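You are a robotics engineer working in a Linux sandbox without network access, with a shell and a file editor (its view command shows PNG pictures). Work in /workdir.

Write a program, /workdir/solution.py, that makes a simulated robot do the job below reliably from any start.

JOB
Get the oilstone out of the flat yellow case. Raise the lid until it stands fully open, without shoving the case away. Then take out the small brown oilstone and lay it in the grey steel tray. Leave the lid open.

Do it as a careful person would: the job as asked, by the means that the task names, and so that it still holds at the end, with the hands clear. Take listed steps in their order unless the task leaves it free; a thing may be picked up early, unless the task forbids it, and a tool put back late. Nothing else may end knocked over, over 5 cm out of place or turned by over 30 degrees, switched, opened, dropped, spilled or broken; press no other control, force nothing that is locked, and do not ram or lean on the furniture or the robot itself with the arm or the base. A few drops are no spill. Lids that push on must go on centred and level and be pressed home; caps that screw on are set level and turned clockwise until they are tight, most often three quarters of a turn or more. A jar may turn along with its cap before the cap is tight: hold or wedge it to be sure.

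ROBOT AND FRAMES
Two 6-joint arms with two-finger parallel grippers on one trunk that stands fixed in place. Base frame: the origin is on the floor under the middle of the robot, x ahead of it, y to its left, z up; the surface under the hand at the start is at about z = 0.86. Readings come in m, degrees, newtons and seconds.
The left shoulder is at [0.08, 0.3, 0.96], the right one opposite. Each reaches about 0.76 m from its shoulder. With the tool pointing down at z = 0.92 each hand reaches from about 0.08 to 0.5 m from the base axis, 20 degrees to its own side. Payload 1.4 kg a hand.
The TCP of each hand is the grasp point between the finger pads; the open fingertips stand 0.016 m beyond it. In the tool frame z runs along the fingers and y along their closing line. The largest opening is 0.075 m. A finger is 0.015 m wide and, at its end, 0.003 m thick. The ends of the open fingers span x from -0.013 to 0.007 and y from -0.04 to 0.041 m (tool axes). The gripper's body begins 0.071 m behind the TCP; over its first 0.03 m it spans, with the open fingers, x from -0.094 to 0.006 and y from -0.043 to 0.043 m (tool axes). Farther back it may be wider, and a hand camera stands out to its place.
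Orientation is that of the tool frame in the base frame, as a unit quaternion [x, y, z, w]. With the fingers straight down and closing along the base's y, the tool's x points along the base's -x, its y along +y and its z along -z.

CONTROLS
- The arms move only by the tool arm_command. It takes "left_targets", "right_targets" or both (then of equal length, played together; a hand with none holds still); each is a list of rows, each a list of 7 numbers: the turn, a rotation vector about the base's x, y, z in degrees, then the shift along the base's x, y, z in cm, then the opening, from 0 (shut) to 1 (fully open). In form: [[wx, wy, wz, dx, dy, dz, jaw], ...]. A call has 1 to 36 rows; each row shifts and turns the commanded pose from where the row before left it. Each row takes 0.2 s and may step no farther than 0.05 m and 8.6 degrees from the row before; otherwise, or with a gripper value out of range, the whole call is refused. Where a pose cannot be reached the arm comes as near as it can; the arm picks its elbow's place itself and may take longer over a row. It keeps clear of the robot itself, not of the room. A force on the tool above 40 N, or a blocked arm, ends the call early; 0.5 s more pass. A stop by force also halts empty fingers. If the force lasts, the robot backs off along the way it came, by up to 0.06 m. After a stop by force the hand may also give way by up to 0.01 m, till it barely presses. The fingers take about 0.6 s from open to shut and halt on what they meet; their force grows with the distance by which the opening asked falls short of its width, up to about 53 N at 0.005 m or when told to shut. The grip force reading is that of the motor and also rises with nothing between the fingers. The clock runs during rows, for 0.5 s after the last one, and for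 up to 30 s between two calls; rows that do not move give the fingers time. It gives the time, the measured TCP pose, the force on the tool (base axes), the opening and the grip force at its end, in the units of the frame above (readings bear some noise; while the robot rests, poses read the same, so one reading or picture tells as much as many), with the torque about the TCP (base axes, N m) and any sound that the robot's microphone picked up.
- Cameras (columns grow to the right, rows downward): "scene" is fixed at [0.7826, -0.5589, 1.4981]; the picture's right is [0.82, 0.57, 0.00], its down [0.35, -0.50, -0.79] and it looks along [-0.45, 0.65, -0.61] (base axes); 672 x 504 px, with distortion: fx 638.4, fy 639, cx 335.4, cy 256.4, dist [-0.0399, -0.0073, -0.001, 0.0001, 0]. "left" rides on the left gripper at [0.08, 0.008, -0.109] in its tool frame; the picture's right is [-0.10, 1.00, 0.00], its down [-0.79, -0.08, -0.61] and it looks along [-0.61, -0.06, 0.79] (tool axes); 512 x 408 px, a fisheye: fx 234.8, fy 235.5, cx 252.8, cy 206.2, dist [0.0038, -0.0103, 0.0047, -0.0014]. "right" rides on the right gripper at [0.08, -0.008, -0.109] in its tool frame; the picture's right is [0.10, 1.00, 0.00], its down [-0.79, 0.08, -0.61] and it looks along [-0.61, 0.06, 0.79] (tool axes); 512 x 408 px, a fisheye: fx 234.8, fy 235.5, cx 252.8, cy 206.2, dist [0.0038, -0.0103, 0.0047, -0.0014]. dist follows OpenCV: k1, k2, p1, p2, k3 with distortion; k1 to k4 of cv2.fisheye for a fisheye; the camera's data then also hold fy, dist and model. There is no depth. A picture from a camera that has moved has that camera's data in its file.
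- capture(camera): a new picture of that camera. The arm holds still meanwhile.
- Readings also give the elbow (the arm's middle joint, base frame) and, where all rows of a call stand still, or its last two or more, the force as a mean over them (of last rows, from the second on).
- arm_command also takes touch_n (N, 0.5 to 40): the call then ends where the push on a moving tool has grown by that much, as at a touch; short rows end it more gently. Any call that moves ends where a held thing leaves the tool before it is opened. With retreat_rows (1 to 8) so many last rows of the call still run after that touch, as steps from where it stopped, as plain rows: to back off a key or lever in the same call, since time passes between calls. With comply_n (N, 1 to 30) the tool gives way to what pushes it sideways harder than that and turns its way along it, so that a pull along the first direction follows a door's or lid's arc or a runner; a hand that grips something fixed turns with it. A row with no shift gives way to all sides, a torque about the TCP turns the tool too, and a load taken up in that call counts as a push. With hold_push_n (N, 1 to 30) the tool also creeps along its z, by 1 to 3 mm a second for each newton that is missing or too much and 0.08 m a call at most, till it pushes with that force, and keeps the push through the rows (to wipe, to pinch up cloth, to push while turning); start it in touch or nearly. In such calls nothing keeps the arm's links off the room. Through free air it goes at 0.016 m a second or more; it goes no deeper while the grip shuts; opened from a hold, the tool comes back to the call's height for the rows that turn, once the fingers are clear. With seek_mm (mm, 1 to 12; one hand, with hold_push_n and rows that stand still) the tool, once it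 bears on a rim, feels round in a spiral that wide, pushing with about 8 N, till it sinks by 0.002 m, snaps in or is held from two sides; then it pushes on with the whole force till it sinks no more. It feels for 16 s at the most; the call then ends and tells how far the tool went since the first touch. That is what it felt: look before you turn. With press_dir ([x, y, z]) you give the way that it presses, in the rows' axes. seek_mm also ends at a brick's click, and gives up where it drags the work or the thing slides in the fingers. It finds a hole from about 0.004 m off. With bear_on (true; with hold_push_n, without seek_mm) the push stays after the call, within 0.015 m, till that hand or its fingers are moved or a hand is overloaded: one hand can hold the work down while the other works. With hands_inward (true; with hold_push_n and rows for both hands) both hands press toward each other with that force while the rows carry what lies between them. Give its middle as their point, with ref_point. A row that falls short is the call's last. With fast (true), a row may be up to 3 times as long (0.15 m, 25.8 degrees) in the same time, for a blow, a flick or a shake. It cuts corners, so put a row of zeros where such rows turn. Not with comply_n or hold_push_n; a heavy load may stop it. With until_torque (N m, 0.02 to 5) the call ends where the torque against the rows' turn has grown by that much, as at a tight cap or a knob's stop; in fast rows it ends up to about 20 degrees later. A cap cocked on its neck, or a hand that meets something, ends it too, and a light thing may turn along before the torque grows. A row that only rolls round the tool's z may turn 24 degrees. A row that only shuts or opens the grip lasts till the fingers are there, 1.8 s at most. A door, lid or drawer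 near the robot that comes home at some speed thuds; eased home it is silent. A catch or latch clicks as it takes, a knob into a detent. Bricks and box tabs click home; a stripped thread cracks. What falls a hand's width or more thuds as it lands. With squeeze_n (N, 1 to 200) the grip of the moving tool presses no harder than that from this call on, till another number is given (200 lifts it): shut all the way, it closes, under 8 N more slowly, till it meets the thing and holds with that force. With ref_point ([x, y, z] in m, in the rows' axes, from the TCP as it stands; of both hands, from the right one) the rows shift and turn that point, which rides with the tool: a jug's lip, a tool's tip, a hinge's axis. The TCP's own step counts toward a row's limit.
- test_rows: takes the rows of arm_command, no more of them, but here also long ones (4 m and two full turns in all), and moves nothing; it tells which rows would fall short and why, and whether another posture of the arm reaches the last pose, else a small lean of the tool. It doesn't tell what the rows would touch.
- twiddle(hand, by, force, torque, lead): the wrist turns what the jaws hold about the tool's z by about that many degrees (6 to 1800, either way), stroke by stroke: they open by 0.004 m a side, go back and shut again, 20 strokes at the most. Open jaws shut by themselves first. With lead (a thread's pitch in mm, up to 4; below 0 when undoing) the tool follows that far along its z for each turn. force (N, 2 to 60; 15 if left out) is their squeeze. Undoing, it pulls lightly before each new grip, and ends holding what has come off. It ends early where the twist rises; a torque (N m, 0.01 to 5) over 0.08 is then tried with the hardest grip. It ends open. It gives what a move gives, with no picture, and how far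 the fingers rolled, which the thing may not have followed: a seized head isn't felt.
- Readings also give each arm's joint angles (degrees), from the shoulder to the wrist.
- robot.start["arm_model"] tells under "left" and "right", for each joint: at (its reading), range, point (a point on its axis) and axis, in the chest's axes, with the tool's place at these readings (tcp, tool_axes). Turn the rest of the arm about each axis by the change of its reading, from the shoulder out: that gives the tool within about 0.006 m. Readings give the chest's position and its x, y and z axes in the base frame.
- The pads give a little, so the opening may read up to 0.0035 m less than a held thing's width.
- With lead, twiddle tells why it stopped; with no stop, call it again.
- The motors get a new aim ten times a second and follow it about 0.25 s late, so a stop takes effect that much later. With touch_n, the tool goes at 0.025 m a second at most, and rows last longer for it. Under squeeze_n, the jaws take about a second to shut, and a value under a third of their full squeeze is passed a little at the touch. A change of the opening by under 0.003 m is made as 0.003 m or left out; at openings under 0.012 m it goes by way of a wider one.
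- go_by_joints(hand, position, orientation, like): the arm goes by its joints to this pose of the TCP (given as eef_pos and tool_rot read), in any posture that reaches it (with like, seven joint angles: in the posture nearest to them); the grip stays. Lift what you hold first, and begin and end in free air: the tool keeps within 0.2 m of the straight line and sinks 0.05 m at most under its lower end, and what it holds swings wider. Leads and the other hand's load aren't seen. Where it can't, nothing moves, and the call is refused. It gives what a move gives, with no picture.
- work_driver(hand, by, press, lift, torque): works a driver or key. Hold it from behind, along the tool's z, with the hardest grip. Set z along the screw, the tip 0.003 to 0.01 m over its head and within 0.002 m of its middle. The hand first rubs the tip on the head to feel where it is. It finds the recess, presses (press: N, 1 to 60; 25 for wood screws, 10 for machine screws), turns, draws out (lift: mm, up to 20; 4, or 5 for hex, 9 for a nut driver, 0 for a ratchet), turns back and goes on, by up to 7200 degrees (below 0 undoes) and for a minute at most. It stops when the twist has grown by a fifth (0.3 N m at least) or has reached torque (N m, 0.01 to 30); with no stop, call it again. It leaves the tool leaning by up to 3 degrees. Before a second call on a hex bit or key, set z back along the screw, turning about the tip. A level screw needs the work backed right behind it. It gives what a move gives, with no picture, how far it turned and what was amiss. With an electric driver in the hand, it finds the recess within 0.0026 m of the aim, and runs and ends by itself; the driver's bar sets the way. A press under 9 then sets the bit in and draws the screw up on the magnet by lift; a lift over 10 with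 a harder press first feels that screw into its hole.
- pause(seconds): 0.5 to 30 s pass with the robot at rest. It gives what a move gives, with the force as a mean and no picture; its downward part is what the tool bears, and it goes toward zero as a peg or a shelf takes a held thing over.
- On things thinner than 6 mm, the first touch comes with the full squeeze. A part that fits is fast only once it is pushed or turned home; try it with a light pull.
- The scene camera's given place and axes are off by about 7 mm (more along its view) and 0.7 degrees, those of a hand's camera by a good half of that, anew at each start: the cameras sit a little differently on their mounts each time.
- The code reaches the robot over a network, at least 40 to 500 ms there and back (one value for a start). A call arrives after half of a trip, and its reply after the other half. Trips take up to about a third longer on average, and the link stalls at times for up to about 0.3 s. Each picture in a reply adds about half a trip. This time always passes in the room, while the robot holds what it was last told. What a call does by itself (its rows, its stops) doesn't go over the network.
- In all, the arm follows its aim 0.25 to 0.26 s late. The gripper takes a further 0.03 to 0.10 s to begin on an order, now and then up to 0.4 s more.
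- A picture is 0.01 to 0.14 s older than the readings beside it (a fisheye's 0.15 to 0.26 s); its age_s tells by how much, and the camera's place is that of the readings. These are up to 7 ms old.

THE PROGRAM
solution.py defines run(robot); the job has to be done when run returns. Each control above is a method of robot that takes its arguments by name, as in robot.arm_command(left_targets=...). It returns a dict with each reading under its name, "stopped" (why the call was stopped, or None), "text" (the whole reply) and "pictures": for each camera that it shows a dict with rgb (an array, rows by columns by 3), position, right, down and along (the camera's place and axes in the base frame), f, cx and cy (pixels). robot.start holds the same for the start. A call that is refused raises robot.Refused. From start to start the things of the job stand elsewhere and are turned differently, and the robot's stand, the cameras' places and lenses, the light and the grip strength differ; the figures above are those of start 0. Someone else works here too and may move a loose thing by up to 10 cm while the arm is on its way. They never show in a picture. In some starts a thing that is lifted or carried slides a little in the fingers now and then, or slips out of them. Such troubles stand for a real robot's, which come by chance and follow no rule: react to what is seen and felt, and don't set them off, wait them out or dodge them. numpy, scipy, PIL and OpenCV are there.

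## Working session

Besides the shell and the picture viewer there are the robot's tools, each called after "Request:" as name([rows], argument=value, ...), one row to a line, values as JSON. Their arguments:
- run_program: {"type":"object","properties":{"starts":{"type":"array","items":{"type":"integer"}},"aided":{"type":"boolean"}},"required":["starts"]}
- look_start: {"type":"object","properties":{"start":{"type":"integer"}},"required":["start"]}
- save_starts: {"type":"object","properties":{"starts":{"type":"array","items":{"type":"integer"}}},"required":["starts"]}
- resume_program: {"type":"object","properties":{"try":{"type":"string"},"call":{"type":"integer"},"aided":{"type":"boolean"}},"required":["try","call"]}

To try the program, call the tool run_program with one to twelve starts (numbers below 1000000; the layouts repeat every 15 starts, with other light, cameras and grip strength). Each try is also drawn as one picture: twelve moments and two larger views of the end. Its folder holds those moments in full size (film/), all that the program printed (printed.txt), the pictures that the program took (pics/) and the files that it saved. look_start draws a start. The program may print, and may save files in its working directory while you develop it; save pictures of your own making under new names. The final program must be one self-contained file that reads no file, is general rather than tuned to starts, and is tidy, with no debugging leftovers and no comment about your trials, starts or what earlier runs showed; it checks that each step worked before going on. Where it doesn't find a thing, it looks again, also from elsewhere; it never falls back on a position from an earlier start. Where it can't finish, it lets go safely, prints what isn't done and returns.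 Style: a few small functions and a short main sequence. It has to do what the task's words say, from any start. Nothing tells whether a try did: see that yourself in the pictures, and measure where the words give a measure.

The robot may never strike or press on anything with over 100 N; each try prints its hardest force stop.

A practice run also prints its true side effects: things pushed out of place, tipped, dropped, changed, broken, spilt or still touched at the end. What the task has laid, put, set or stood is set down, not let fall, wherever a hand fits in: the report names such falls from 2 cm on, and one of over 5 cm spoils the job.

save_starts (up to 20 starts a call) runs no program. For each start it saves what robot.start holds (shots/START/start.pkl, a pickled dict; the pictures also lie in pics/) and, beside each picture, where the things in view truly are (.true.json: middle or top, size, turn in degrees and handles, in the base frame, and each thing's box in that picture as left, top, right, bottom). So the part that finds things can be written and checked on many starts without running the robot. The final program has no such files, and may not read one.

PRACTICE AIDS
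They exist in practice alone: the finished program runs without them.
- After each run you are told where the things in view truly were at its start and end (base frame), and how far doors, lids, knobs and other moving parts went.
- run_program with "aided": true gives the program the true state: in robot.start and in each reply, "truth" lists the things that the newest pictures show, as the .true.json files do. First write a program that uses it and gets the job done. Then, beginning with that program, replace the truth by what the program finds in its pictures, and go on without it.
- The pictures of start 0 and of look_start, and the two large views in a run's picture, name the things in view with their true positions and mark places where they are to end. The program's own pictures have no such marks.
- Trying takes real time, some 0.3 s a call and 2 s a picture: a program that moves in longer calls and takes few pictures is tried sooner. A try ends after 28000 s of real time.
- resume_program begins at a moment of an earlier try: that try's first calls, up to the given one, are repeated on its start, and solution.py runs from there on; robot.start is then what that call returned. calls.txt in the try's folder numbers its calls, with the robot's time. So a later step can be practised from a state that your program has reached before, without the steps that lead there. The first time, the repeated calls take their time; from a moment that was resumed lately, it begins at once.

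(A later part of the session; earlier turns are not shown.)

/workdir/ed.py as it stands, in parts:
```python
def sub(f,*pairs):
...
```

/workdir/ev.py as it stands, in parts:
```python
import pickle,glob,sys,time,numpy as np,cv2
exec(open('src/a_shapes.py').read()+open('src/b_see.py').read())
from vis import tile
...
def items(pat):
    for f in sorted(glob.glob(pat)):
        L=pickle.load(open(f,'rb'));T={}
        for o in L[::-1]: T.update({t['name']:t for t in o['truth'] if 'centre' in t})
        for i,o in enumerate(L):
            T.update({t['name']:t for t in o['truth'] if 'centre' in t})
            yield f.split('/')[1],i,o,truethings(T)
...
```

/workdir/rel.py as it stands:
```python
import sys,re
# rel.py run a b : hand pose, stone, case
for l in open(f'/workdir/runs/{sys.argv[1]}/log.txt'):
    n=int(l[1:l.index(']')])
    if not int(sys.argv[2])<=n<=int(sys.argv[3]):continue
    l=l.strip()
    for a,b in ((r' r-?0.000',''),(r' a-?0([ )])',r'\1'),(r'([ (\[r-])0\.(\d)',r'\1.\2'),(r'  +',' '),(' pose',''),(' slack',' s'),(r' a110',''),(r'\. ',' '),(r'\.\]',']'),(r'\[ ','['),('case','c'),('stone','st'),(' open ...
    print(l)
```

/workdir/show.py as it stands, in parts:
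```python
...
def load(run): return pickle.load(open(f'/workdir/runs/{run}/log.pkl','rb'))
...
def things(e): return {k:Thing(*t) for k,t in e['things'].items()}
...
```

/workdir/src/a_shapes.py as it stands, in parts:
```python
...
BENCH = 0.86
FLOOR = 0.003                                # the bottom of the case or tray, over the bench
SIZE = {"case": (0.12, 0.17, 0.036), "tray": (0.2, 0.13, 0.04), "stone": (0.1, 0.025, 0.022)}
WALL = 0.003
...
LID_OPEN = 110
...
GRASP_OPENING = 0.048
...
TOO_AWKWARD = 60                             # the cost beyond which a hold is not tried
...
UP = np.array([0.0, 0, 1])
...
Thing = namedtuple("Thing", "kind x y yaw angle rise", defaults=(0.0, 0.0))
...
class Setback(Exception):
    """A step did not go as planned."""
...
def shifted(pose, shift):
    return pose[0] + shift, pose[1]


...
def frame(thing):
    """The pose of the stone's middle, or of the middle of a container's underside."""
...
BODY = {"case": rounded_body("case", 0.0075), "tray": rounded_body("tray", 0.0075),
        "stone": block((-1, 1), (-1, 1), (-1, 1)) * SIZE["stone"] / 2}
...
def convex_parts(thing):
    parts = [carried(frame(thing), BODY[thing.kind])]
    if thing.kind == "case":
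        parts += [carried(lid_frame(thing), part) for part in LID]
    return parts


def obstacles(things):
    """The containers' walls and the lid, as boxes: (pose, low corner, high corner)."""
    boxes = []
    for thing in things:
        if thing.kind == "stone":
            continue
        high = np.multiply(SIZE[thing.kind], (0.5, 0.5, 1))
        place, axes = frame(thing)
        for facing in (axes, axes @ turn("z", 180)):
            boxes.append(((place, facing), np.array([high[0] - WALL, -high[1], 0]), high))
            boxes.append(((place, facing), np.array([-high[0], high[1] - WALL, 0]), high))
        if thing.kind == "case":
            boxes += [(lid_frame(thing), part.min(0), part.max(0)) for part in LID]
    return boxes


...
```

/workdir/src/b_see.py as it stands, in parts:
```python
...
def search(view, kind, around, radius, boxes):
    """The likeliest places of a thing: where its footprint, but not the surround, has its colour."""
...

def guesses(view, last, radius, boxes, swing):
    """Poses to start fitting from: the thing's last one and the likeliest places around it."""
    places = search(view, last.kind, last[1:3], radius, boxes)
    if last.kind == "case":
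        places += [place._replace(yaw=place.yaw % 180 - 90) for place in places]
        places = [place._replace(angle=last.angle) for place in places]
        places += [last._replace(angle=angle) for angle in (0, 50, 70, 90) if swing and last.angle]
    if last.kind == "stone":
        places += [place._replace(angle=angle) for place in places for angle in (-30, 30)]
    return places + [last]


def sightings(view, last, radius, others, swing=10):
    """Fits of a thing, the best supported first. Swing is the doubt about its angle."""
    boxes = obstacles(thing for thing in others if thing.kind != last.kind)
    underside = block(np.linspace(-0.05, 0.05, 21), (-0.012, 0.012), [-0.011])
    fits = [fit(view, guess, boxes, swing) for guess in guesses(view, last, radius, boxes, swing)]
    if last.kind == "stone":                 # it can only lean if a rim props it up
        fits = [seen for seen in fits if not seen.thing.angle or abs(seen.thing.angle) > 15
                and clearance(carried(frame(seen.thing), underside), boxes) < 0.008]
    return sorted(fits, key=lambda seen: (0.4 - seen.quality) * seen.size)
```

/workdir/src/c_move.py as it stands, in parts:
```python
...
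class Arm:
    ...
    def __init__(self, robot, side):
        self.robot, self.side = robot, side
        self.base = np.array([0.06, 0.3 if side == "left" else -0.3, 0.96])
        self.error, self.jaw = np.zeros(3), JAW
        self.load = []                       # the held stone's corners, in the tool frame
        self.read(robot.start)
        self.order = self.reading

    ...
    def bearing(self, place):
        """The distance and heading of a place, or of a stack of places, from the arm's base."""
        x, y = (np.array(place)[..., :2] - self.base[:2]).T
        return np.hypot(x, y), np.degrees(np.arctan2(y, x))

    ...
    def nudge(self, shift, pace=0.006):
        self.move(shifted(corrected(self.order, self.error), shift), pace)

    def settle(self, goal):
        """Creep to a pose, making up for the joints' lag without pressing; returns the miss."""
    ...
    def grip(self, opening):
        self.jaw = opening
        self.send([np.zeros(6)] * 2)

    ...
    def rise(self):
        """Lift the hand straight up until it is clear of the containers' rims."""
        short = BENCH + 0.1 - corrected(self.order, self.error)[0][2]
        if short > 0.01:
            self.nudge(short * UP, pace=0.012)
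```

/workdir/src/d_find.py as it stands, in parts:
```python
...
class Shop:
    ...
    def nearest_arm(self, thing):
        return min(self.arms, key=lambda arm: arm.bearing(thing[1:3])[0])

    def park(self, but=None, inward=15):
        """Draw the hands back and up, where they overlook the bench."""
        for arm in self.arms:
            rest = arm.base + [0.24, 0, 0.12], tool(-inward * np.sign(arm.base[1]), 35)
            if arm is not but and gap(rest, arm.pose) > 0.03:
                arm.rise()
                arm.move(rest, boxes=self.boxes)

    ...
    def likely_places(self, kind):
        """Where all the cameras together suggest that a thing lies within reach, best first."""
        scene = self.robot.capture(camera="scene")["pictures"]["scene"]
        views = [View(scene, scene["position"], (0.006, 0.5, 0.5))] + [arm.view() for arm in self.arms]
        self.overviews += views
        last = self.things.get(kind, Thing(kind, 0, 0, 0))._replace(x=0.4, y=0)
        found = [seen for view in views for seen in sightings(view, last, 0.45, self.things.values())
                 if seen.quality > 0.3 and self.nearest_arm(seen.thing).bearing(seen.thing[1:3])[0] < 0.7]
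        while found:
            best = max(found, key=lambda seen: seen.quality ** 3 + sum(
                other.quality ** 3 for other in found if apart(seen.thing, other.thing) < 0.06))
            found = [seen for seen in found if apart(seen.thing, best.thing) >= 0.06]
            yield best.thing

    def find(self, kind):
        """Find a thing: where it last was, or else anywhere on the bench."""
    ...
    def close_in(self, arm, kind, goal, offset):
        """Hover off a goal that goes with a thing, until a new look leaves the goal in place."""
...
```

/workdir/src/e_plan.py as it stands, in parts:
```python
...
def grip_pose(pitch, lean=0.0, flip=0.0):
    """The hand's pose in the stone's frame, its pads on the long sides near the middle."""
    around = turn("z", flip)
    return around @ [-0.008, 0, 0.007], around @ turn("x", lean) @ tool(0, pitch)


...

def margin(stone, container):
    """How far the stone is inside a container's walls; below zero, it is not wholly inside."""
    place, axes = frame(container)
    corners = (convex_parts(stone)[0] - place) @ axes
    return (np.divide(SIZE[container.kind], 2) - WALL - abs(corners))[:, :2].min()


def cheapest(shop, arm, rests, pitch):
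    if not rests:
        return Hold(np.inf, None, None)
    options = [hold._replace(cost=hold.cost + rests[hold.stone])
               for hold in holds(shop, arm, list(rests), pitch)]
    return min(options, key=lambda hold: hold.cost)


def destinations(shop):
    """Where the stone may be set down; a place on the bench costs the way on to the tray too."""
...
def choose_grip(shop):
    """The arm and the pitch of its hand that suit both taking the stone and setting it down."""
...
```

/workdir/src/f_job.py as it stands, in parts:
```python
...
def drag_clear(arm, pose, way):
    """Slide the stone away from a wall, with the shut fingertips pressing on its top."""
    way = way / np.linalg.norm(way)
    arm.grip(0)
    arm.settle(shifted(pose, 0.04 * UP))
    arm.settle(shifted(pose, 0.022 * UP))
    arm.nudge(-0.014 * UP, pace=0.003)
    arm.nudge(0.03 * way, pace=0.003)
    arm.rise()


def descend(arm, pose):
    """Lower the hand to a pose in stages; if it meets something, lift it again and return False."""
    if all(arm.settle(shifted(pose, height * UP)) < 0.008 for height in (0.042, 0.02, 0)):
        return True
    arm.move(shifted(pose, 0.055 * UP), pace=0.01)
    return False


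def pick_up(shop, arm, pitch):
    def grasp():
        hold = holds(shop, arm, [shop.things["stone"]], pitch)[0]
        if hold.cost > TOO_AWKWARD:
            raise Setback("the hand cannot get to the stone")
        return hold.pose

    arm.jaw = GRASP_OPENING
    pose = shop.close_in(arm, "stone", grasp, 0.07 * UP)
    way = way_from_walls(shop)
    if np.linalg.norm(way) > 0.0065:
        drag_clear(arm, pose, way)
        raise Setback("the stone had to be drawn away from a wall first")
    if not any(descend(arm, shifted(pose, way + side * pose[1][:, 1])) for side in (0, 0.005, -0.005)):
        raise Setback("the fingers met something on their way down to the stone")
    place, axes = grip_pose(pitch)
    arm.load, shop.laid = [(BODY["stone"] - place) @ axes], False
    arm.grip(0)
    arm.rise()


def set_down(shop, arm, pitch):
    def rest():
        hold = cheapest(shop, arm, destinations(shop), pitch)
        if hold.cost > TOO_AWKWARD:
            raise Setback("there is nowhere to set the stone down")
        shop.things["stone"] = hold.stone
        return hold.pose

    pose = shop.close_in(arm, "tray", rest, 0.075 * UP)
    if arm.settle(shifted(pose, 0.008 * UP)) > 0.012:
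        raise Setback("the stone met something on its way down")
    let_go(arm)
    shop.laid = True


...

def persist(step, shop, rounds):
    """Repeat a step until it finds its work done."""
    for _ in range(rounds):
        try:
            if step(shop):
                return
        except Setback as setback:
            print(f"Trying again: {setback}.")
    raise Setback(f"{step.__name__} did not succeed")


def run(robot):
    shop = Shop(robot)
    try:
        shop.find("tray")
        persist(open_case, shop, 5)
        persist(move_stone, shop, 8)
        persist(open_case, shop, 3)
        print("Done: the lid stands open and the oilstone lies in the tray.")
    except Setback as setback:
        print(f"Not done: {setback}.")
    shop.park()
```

```bash
cd /workdir && python - <<'E'
from ed import sub
sub('a_shapes.py','FLOOR = 0.003 ','FLOOR = 0.004 ',
'def obstacles(','''def margin(stone, container):
    """How far the stone is inside a container's walls; below zero, it is not wholly inside."""
    place, axes = frame(container)
    corners = (convex_parts(stone)[0] - place) @ axes
    return (np.divide(SIZE[container.kind], 2) - WALL - abs(corners))[:, :2].min()


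def obstacles(''')
sub('e_plan.py',('def margin','def cheapest'),'','[-0.008, 0, 0.007]','[-0.006, 0, 0.012]')
sub('b_see.py',('def guesses','    underside ='),'''def guesses(view, last, radius, others, swing):
    """Poses to start fitting from: the thing's last one and the likeliest places around it."""
    places = search(view, last.kind, last[1:3], radius, obstacles(others))
    if last.kind == "case":
        places += [place._replace(yaw=place.yaw % 180 - 90) for place in places]
        places = [place._replace(angle=last.angle) for place in places]
        places += [last._replace(angle=angle) for angle in (0, 50, 70, 90, LID_OPEN) if swing]
    if last.kind == "stone":
        places = [place._replace(angle=angle, rise=FLOOR * any(margin(place, o) > -0.012 for o in others))
                  for place in places for angle in (0, -30, 30)]
    return places + [last]


def sightings(view, last, radius, things, swing=10):
    """Fits of a thing, the best supported first. Swing is the doubt about its angle."""
    others = [thing for thing in things if thing.kind != last.kind]
    boxes = obstacles(others)
''','guesses(view, last, radius, boxes, swing)]','guesses(view, last, radius, others, swing)]')
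sub('c_move.py','''        self.load = []                       # the held stone's corners, in the tool frame
''','''        self.load, self.pitch = [], 0        # a held stone's corners in the tool frame; its grip
''')
sub('d_find.py','key=lambda arm: arm.bearing(thing[1:3])[0])','key=lambda arm: (not arm.load, arm.bearing(thing[1:3])[0]))',
'if arm is not but and gap','if arm is not but and not arm.load and gap',
'''if seen.quality > 0.3 and self.nearest_arm(seen.thing).bearing(seen.thing[1:3])[0] < 0.7]''','''if seen.quality > 0.3 and any(arm.bearing(seen.thing[1:3])[0] < 0.7 for arm in self.arms)]''')
sub('f_job.py',('    way = way / np','def descend'),'''    way, top = way / np.linalg.norm(way), shifted(pose, 0.018 * UP)
    arm.grip(0)
    arm.settle(shifted(top, 0.022 * UP))
    arm.settle(shifted(top, 0.005 * UP))
    arm.nudge(-0.016 * UP, pace=0.003)
    for _ in range(6):
        if (arm.pose[0] - top[0]) @ way < 0.024:
            arm.nudge(0.012 * way, pace=0.003)
    arm.rise()


''',
'arm.load, shop.laid = [(BODY["stone"] - place) @ axes], False','arm.load, arm.pitch, shop.laid = [(BODY["stone"] - place) @ axes], pitch, False',
'(0.042, 0.02, 0)','(0.04, 0.018, 0)','grasp, 0.07 * UP','grasp, 0.065 * UP',
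('def set_down','def persist'),'''def set_down(shop, arm):
    def rest():
        hold = cheapest(shop, arm, destinations(shop), arm.pitch)
        if hold.cost > TOO_AWKWARD:
            raise Setback("there is nowhere to set the stone down")
        shop.things["stone"] = hold.stone
        return hold.pose

    pose = shop.close_in(arm, "tray", rest, 0.07 * UP)
    if any(arm.settle(shifted(pose, height * UP)) > 0.018 for height in (0.03, 0.005)):
        raise Setback("the stone met something on its way down")
    let_go(arm)
    shop.laid = True


def let_go(arm):
    """Lower the stone until something bears it, open the fingers and lift the hand."""
    for _ in range(20):
        height = arm.pose[0][2]
        arm.nudge(-0.012 * UP, pace=0.003)
        if height - arm.pose[0][2] < 0.006:
            break
    arm.load = []
    arm.grip(GRASP_OPENING)
    arm.rise()


def move_stone(shop):
    """Take the stone one stage toward the tray; returns whether it has been laid in the tray."""
    arm = max(shop.arms, key=lambda arm: len(arm.load))
    if arm.load:
        shop.find("tray")
    else:
        shop.things.setdefault("stone", Thing("stone", *shop.things["case"][1:4]))
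        stone = shop.find("stone")
        if shop.laid and not stone.angle and margin(stone, shop.things["tray"]) > -0.004:
            return True
        arm, pitch = choose_grip(shop)
        shop.park(but=arm)
        pick_up(shop, arm, pitch)
    set_down(shop, arm)
    return False


''','persist(move_stone, shop, 8)','persist(move_stone, shop, 20)')
E
./build.sh dev; sed -n 66,72p runs/007_start7/calls.txt | cut -c1-100
```

```text
831 final.py
66 91.1 s arm_command
67 94.7 s arm_command
68 94.8 s capture
69 99.3 s arm_command
70 99.5 s capture
71 101.4 s arm_command
72 103.3 s arm_command
```

Request:
resume_program(try="007_start7", call=67, aided=true)

```text
start 7: the program ran to its end; ended at 233 s after 93 calls; force stops 0; side effects: none; picture: runs/008_start7/film.png
truly, at the start (base frame, m): electrode case lid middle [0.569, -0.2, 0.904], turned to -0.0 degrees (shut 0.0, open 110.0); oilstone middle [0.57, -0.2, 0.875], turned -90.0 degrees; arbor tray top [0.63, 0.16, 0.864], turned -144.0 degrees; yellow electrode case middle [0.57, -0.2, 0.878], turned -90.0 degrees; arbor tray middle [0.63, 0.16, 0.88], turned -144.0 degrees; middle bench drawer middle [0.63, -0.25, 0.71], slid to 0.0 (shut 0.0, open 0.36); left bench drawer middle [0.63, 0.23, 0.71], slid to 0.0 (shut 0.0, open 0.36); bright burr middle [0.76, 0.291, 0.866], slid to -0.0 (shut 0.0, open 0.003); steel flat middle [0.76, 0.37, 0.866], turned -90.0 degrees; nylon blank middle [0.76, -0.43, 0.882], turned -90.0 degrees; aluminium blank middle [0.745, -0.51, 0.882], turned -90.0 degrees; knurled nut middle [0.8, -0.2, 0.898], turned -90.0 degrees; fixture plate middle [0.8, -0.16, 0.882], turned -90.0 degrees; steel flat middle [0.82, 0.37, 0.866], turned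 -90.0 degrees; knurled nut middle [0.8, -0.12, 0.898], turned -90.0 degrees
truly, at the end (base frame, m): electrode case lid middle [0.669, -0.198, 0.954], turned to 110.0 degrees (shut 0.0, open 110.0); oilstone middle [0.61, 0.154, 0.876], turned -174.0 degrees; arbor tray top [0.63, 0.16, 0.864], turned -144.0 degrees; yellow electrode case middle [0.579, -0.2, 0.878], turned -89.0 degrees; arbor tray middle [0.63, 0.16, 0.88], turned -144.0 degrees
truly, parts that move: electrode case lid turns from 0 (shut) to 110 (open) degrees: -0 at the start, -0 to 110 on the way, 110 at the end; middle bench drawer slides from 0 (shut) to 360 (open) mm: 0 at the start, 0 to 0 on the way, 0 at the end; left bench drawer slides from 0 (shut) to 360 (open) mm: 0 at the start, 0 to 0 on the way, 0 at the end; bright burr slides from 0 (shut) to 3 (open) mm: -0 at the start, -0 to -0 on the way, -0 at the end; front bush slides from 0 (shut) to 16 (open) mm: 0 at the start, 0 to 0 on the way, 0 at the end; press ram slides from 0 (shut) to 60 (open) mm: 0 at the start, 0 to 0 on the way, 0 at the end; rear bush slides from 0 (shut) to 16 (open) mm: 0 at the start, 0 to 0 on the way, 0 at the end; press lever turns from 0 (shut) to 150 (open) degrees: 0 at the start, 0 to 0 on the way, 0 at the end
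Trying again: the stone had to be drawn away from a wall first.
Done: the lid stands open and the oilstone lies in the tray.
```

```bash
cd /workdir && r=008_start7; n=$(grep -m1 drag_clear runs/$r/log.txt | sed 's/\[\([0-9]*\).*/\1/'); python rel.py $r $((n+7)) $((n+18)) | sed 's/ c(.579 -.200 1)//'
cat > summ.py <<'E'
"""One compact line set per run: grasps, set-downs, lid, worst accepted sightings."""
import sys,re,glob,pickle,numpy as np
def parse(l):
    m=re.search(r'^\[(\d+)\]\s+([lr]) \d+ pose \[(.*?)\] \[(.*?)\] lag \[(.*?)\] slack (\S+) open (\S+)',l)
    if not m: return None
    f=lambda s:np.array(s.replace('a','').replace('r','').split(),float)
    g=lambda k:f(re.search(k+r'\((.*?)\)',l)[1]) if k+'(' in l else np.full(5,np.nan)
    return dict(n=int(m[1]),arm=m[2],p=f(m[3]),w=f(m[4]),lag=f(m[5]),slack=float(m[6]),open=float(m[7]),case=g('case'),stone=g('stone'))
for d in sorted(sum([glob.glob(f'/workdir/runs/{a}') for a in sys.argv[1:]],[]),key=lambda d:(d.split('_start')[0],int(d.split('_start')[1]))):
    out=[];prev=None;first=None;phase='';maxlag={};lidmove=None;grip=None
    for l in open(d+'/log.txt'):
        if '>>' in l:
            phase=l.split()[2]
            if phase=='choose_grip' and lidmove is None and prev: lidmove=1000*np.hypot(*(prev['case']-first['case'])[:2])
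            if phase in('pick_up','drag_clear'): out.append('|'+phase[:4]+' '+''.join(w[0] if w.isalpha() else w for w in l.split()[3:]))
            if phase=='raise_lid': out.append('lid')
        if '!!' in l: out.append('!'+l.split()[0]+' '.join(l.split()[4:])[-24:])
        r=parse(l)
        if not r: continue
        if first is None or np.isnan(first['case'][0]): first=r
        maxlag[phase]=max(maxlag.get(phase,0),np.linalg.norm(r['lag']))
        if prev and prev['arm']==r['arm']:
            if prev['open']>.04 and r['open']<.03 and phase=='pick_up':
                out.append('[%d]off%.0f'%(r['n'],1000*np.hypot(*((r['stone']-prev['stone'])[:2]-(r['p']-prev['p'])[:2]))));grip=r['p'][2]-r['stone'][4]
            if .015<r['open']<.03 and grip and abs(r['p'][2]-r['stone'][4]-grip)>.011: out.append('slid%.0f'%(1000*(r['p'][2]-r['stone'][4]-grip)));grip=None
            if .015<prev['open']<.03 and r['open']>.04: out.append('rel(r%.0f a%.0f)'%(1000*prev['stone'][4],prev['stone'][3]))
        prev=r
    L=pickle.load(open(d+'/log.pkl','rb'));q={};ang=[]
    for i,e in enumerate(L):
        if e['radius']<.3 and e['swing'] and e['result']:
            q.setdefault(e['kind'][0],[]).append((round(float(e['result'][0][0]),2),i))
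            if e['kind']=='case' and e['result'][0][1][4]: ang.append(round(e['result'][0][1][4]))
    print(d.split('/')[-1],' '.join(out),'|| lag lid %.0f'%maxlag.get('raise_lid',0),'case %.0f/%.0f'%(lidmove or 0,1000*np.hypot(*(prev['case']-first['case'])[:2])),ang,' '.join('%s%.2f#%d'%(k,*min(v)) for k,v in q.items()))
E
python summ.py '007*' '008*'
```

```text
[23] r 1 [.619 -.198 .049] [-19 26 76] lag [2 1 1] s 3.7 .0000 c(.578 -.200 1) st(.615 -.197 -91 r.004)
[24] r 1 [.619 -.198 .049] [-19 26 76] lag [3 1 -0] s 4.0 .0000 c(.578 -.200 1) st(.615 -.197 -91 r.004)
[25] r 1 [.619 -.198 .049] [-19 26 77] lag [4 1 -1] s 4.2 .0000 c(.578 -.200 1) st(.615 -.197 -91 r.004)
[26] r 6 [.618 -.198 .048] [-20 26 76] lag [4 1 14] s 7.4 .0000 c(.578 -.200 1) st(.615 -.197 -91 r.004)
[27] r 4 [.616 -.198 .048] [-22 26 76] lag [14 1 14] s 14.0 .0000 c(.578 -.200 1) st(.615 -.197 -91 r.004)
[28] r 4 [.611 -.198 .048] [-24 26 77] lag [21 1 14] s 20.6 .0000 c(.578 -.200 1) st(.614 -.197 -91 r.004)
[29] r 4 [.601 -.198 .048] [-24 26 77] lag [22 1 14] s 27.1 .0000 c(.578 -.200 1) st(.613 -.197 -91 r.004)
[30] r 4 [.57 -.196 .031] [-20 26 75] lag [4 2 -2] s 33.7 .0000 c(.578 -.200 1) st(.591 -.197 -91 a90 r.004)
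[31] r 6 [.567 -.197 .094] [-19 26 75] lag [1 1 -6] s 17.6 .0000 c(.578 -.200 1) st(.591 -.197 -91 a90 r.004)
[31] !! Setback pick_up the st had to be drawn away from a wall first
[32] r 14 [.57 -.201 .14 ] [-25 0 -0] lag [1 1 -0] s 3.3 .0000 c(.578 -.200 1) st(.591 -.197 -91 a90 r.004)
[33] see#12 c(.581 -.201 1) true c(.578 -.200 1) err [-4 -2 3.2] [.81, .81, .36, .36, .25]
[33] see#13 st(.599 -.197 -91 r.004) true st(.591 -.197 -91 a90 r.004) err [-.3 -2 3.2] [.48, .45, .43, .21, .13]
[33] >> choose_grip
[33] >> pick_up right 36
[34] r 15 [.599 -.202 .093] [-18 33 76] lag [0 1 1] s 3.8 .0476 c(.578 -.200 1) st(.591 -.197 -91 a90 r.004)
007_start7 lid |pick r36 [55]off3 |pick r22 |drag r ![82]n away from a wall first |pick r22 |drag r ![98]n away from a wall first |pick r30 [111]off2 rel(r0 a3) |pick l36 [138]off5 rel(r4 a0) || lag lid 16 case 0/9 [107, 105] t0.68#27 c0.60#9 s0.40#33
007_start12 lid |pick r36 [57]off9 ![58] not between the fingers |pick r36 [73]off7 ![74] not between the fingers |pick r36 [91]off7 |pick r36 |drag r ![117]n away from a wall first |pick r30 |drag r ![133]n away from a wall first |pick r36 [149]off1 ![150] not between the fingers |pick r36 [166]off3 rel(r4 a1) || lag lid 15 case 0/26 [105, 104] t0.78#45 c0.62#10 s0.49#27
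007_start13 lid |pick r36 [56]off6 |pick l36 |drag l ![84]n away from a wall first |pick r36 [102]off4 rel(r4 a0) || lag lid 13 case 3/13 [109, 110] t0.68#28 c0.59#9 s0.67#23
008_start7 |pick r30 |drag r ![31]n away from a wall first |pick r36 [47]off1 rel(r0 a88) |pick l36 [75]off1 rel(r4 a90) || lag lid 0 case 0/1 [109, 106] t0.56#16 c0.77#7 s0.43#22
```

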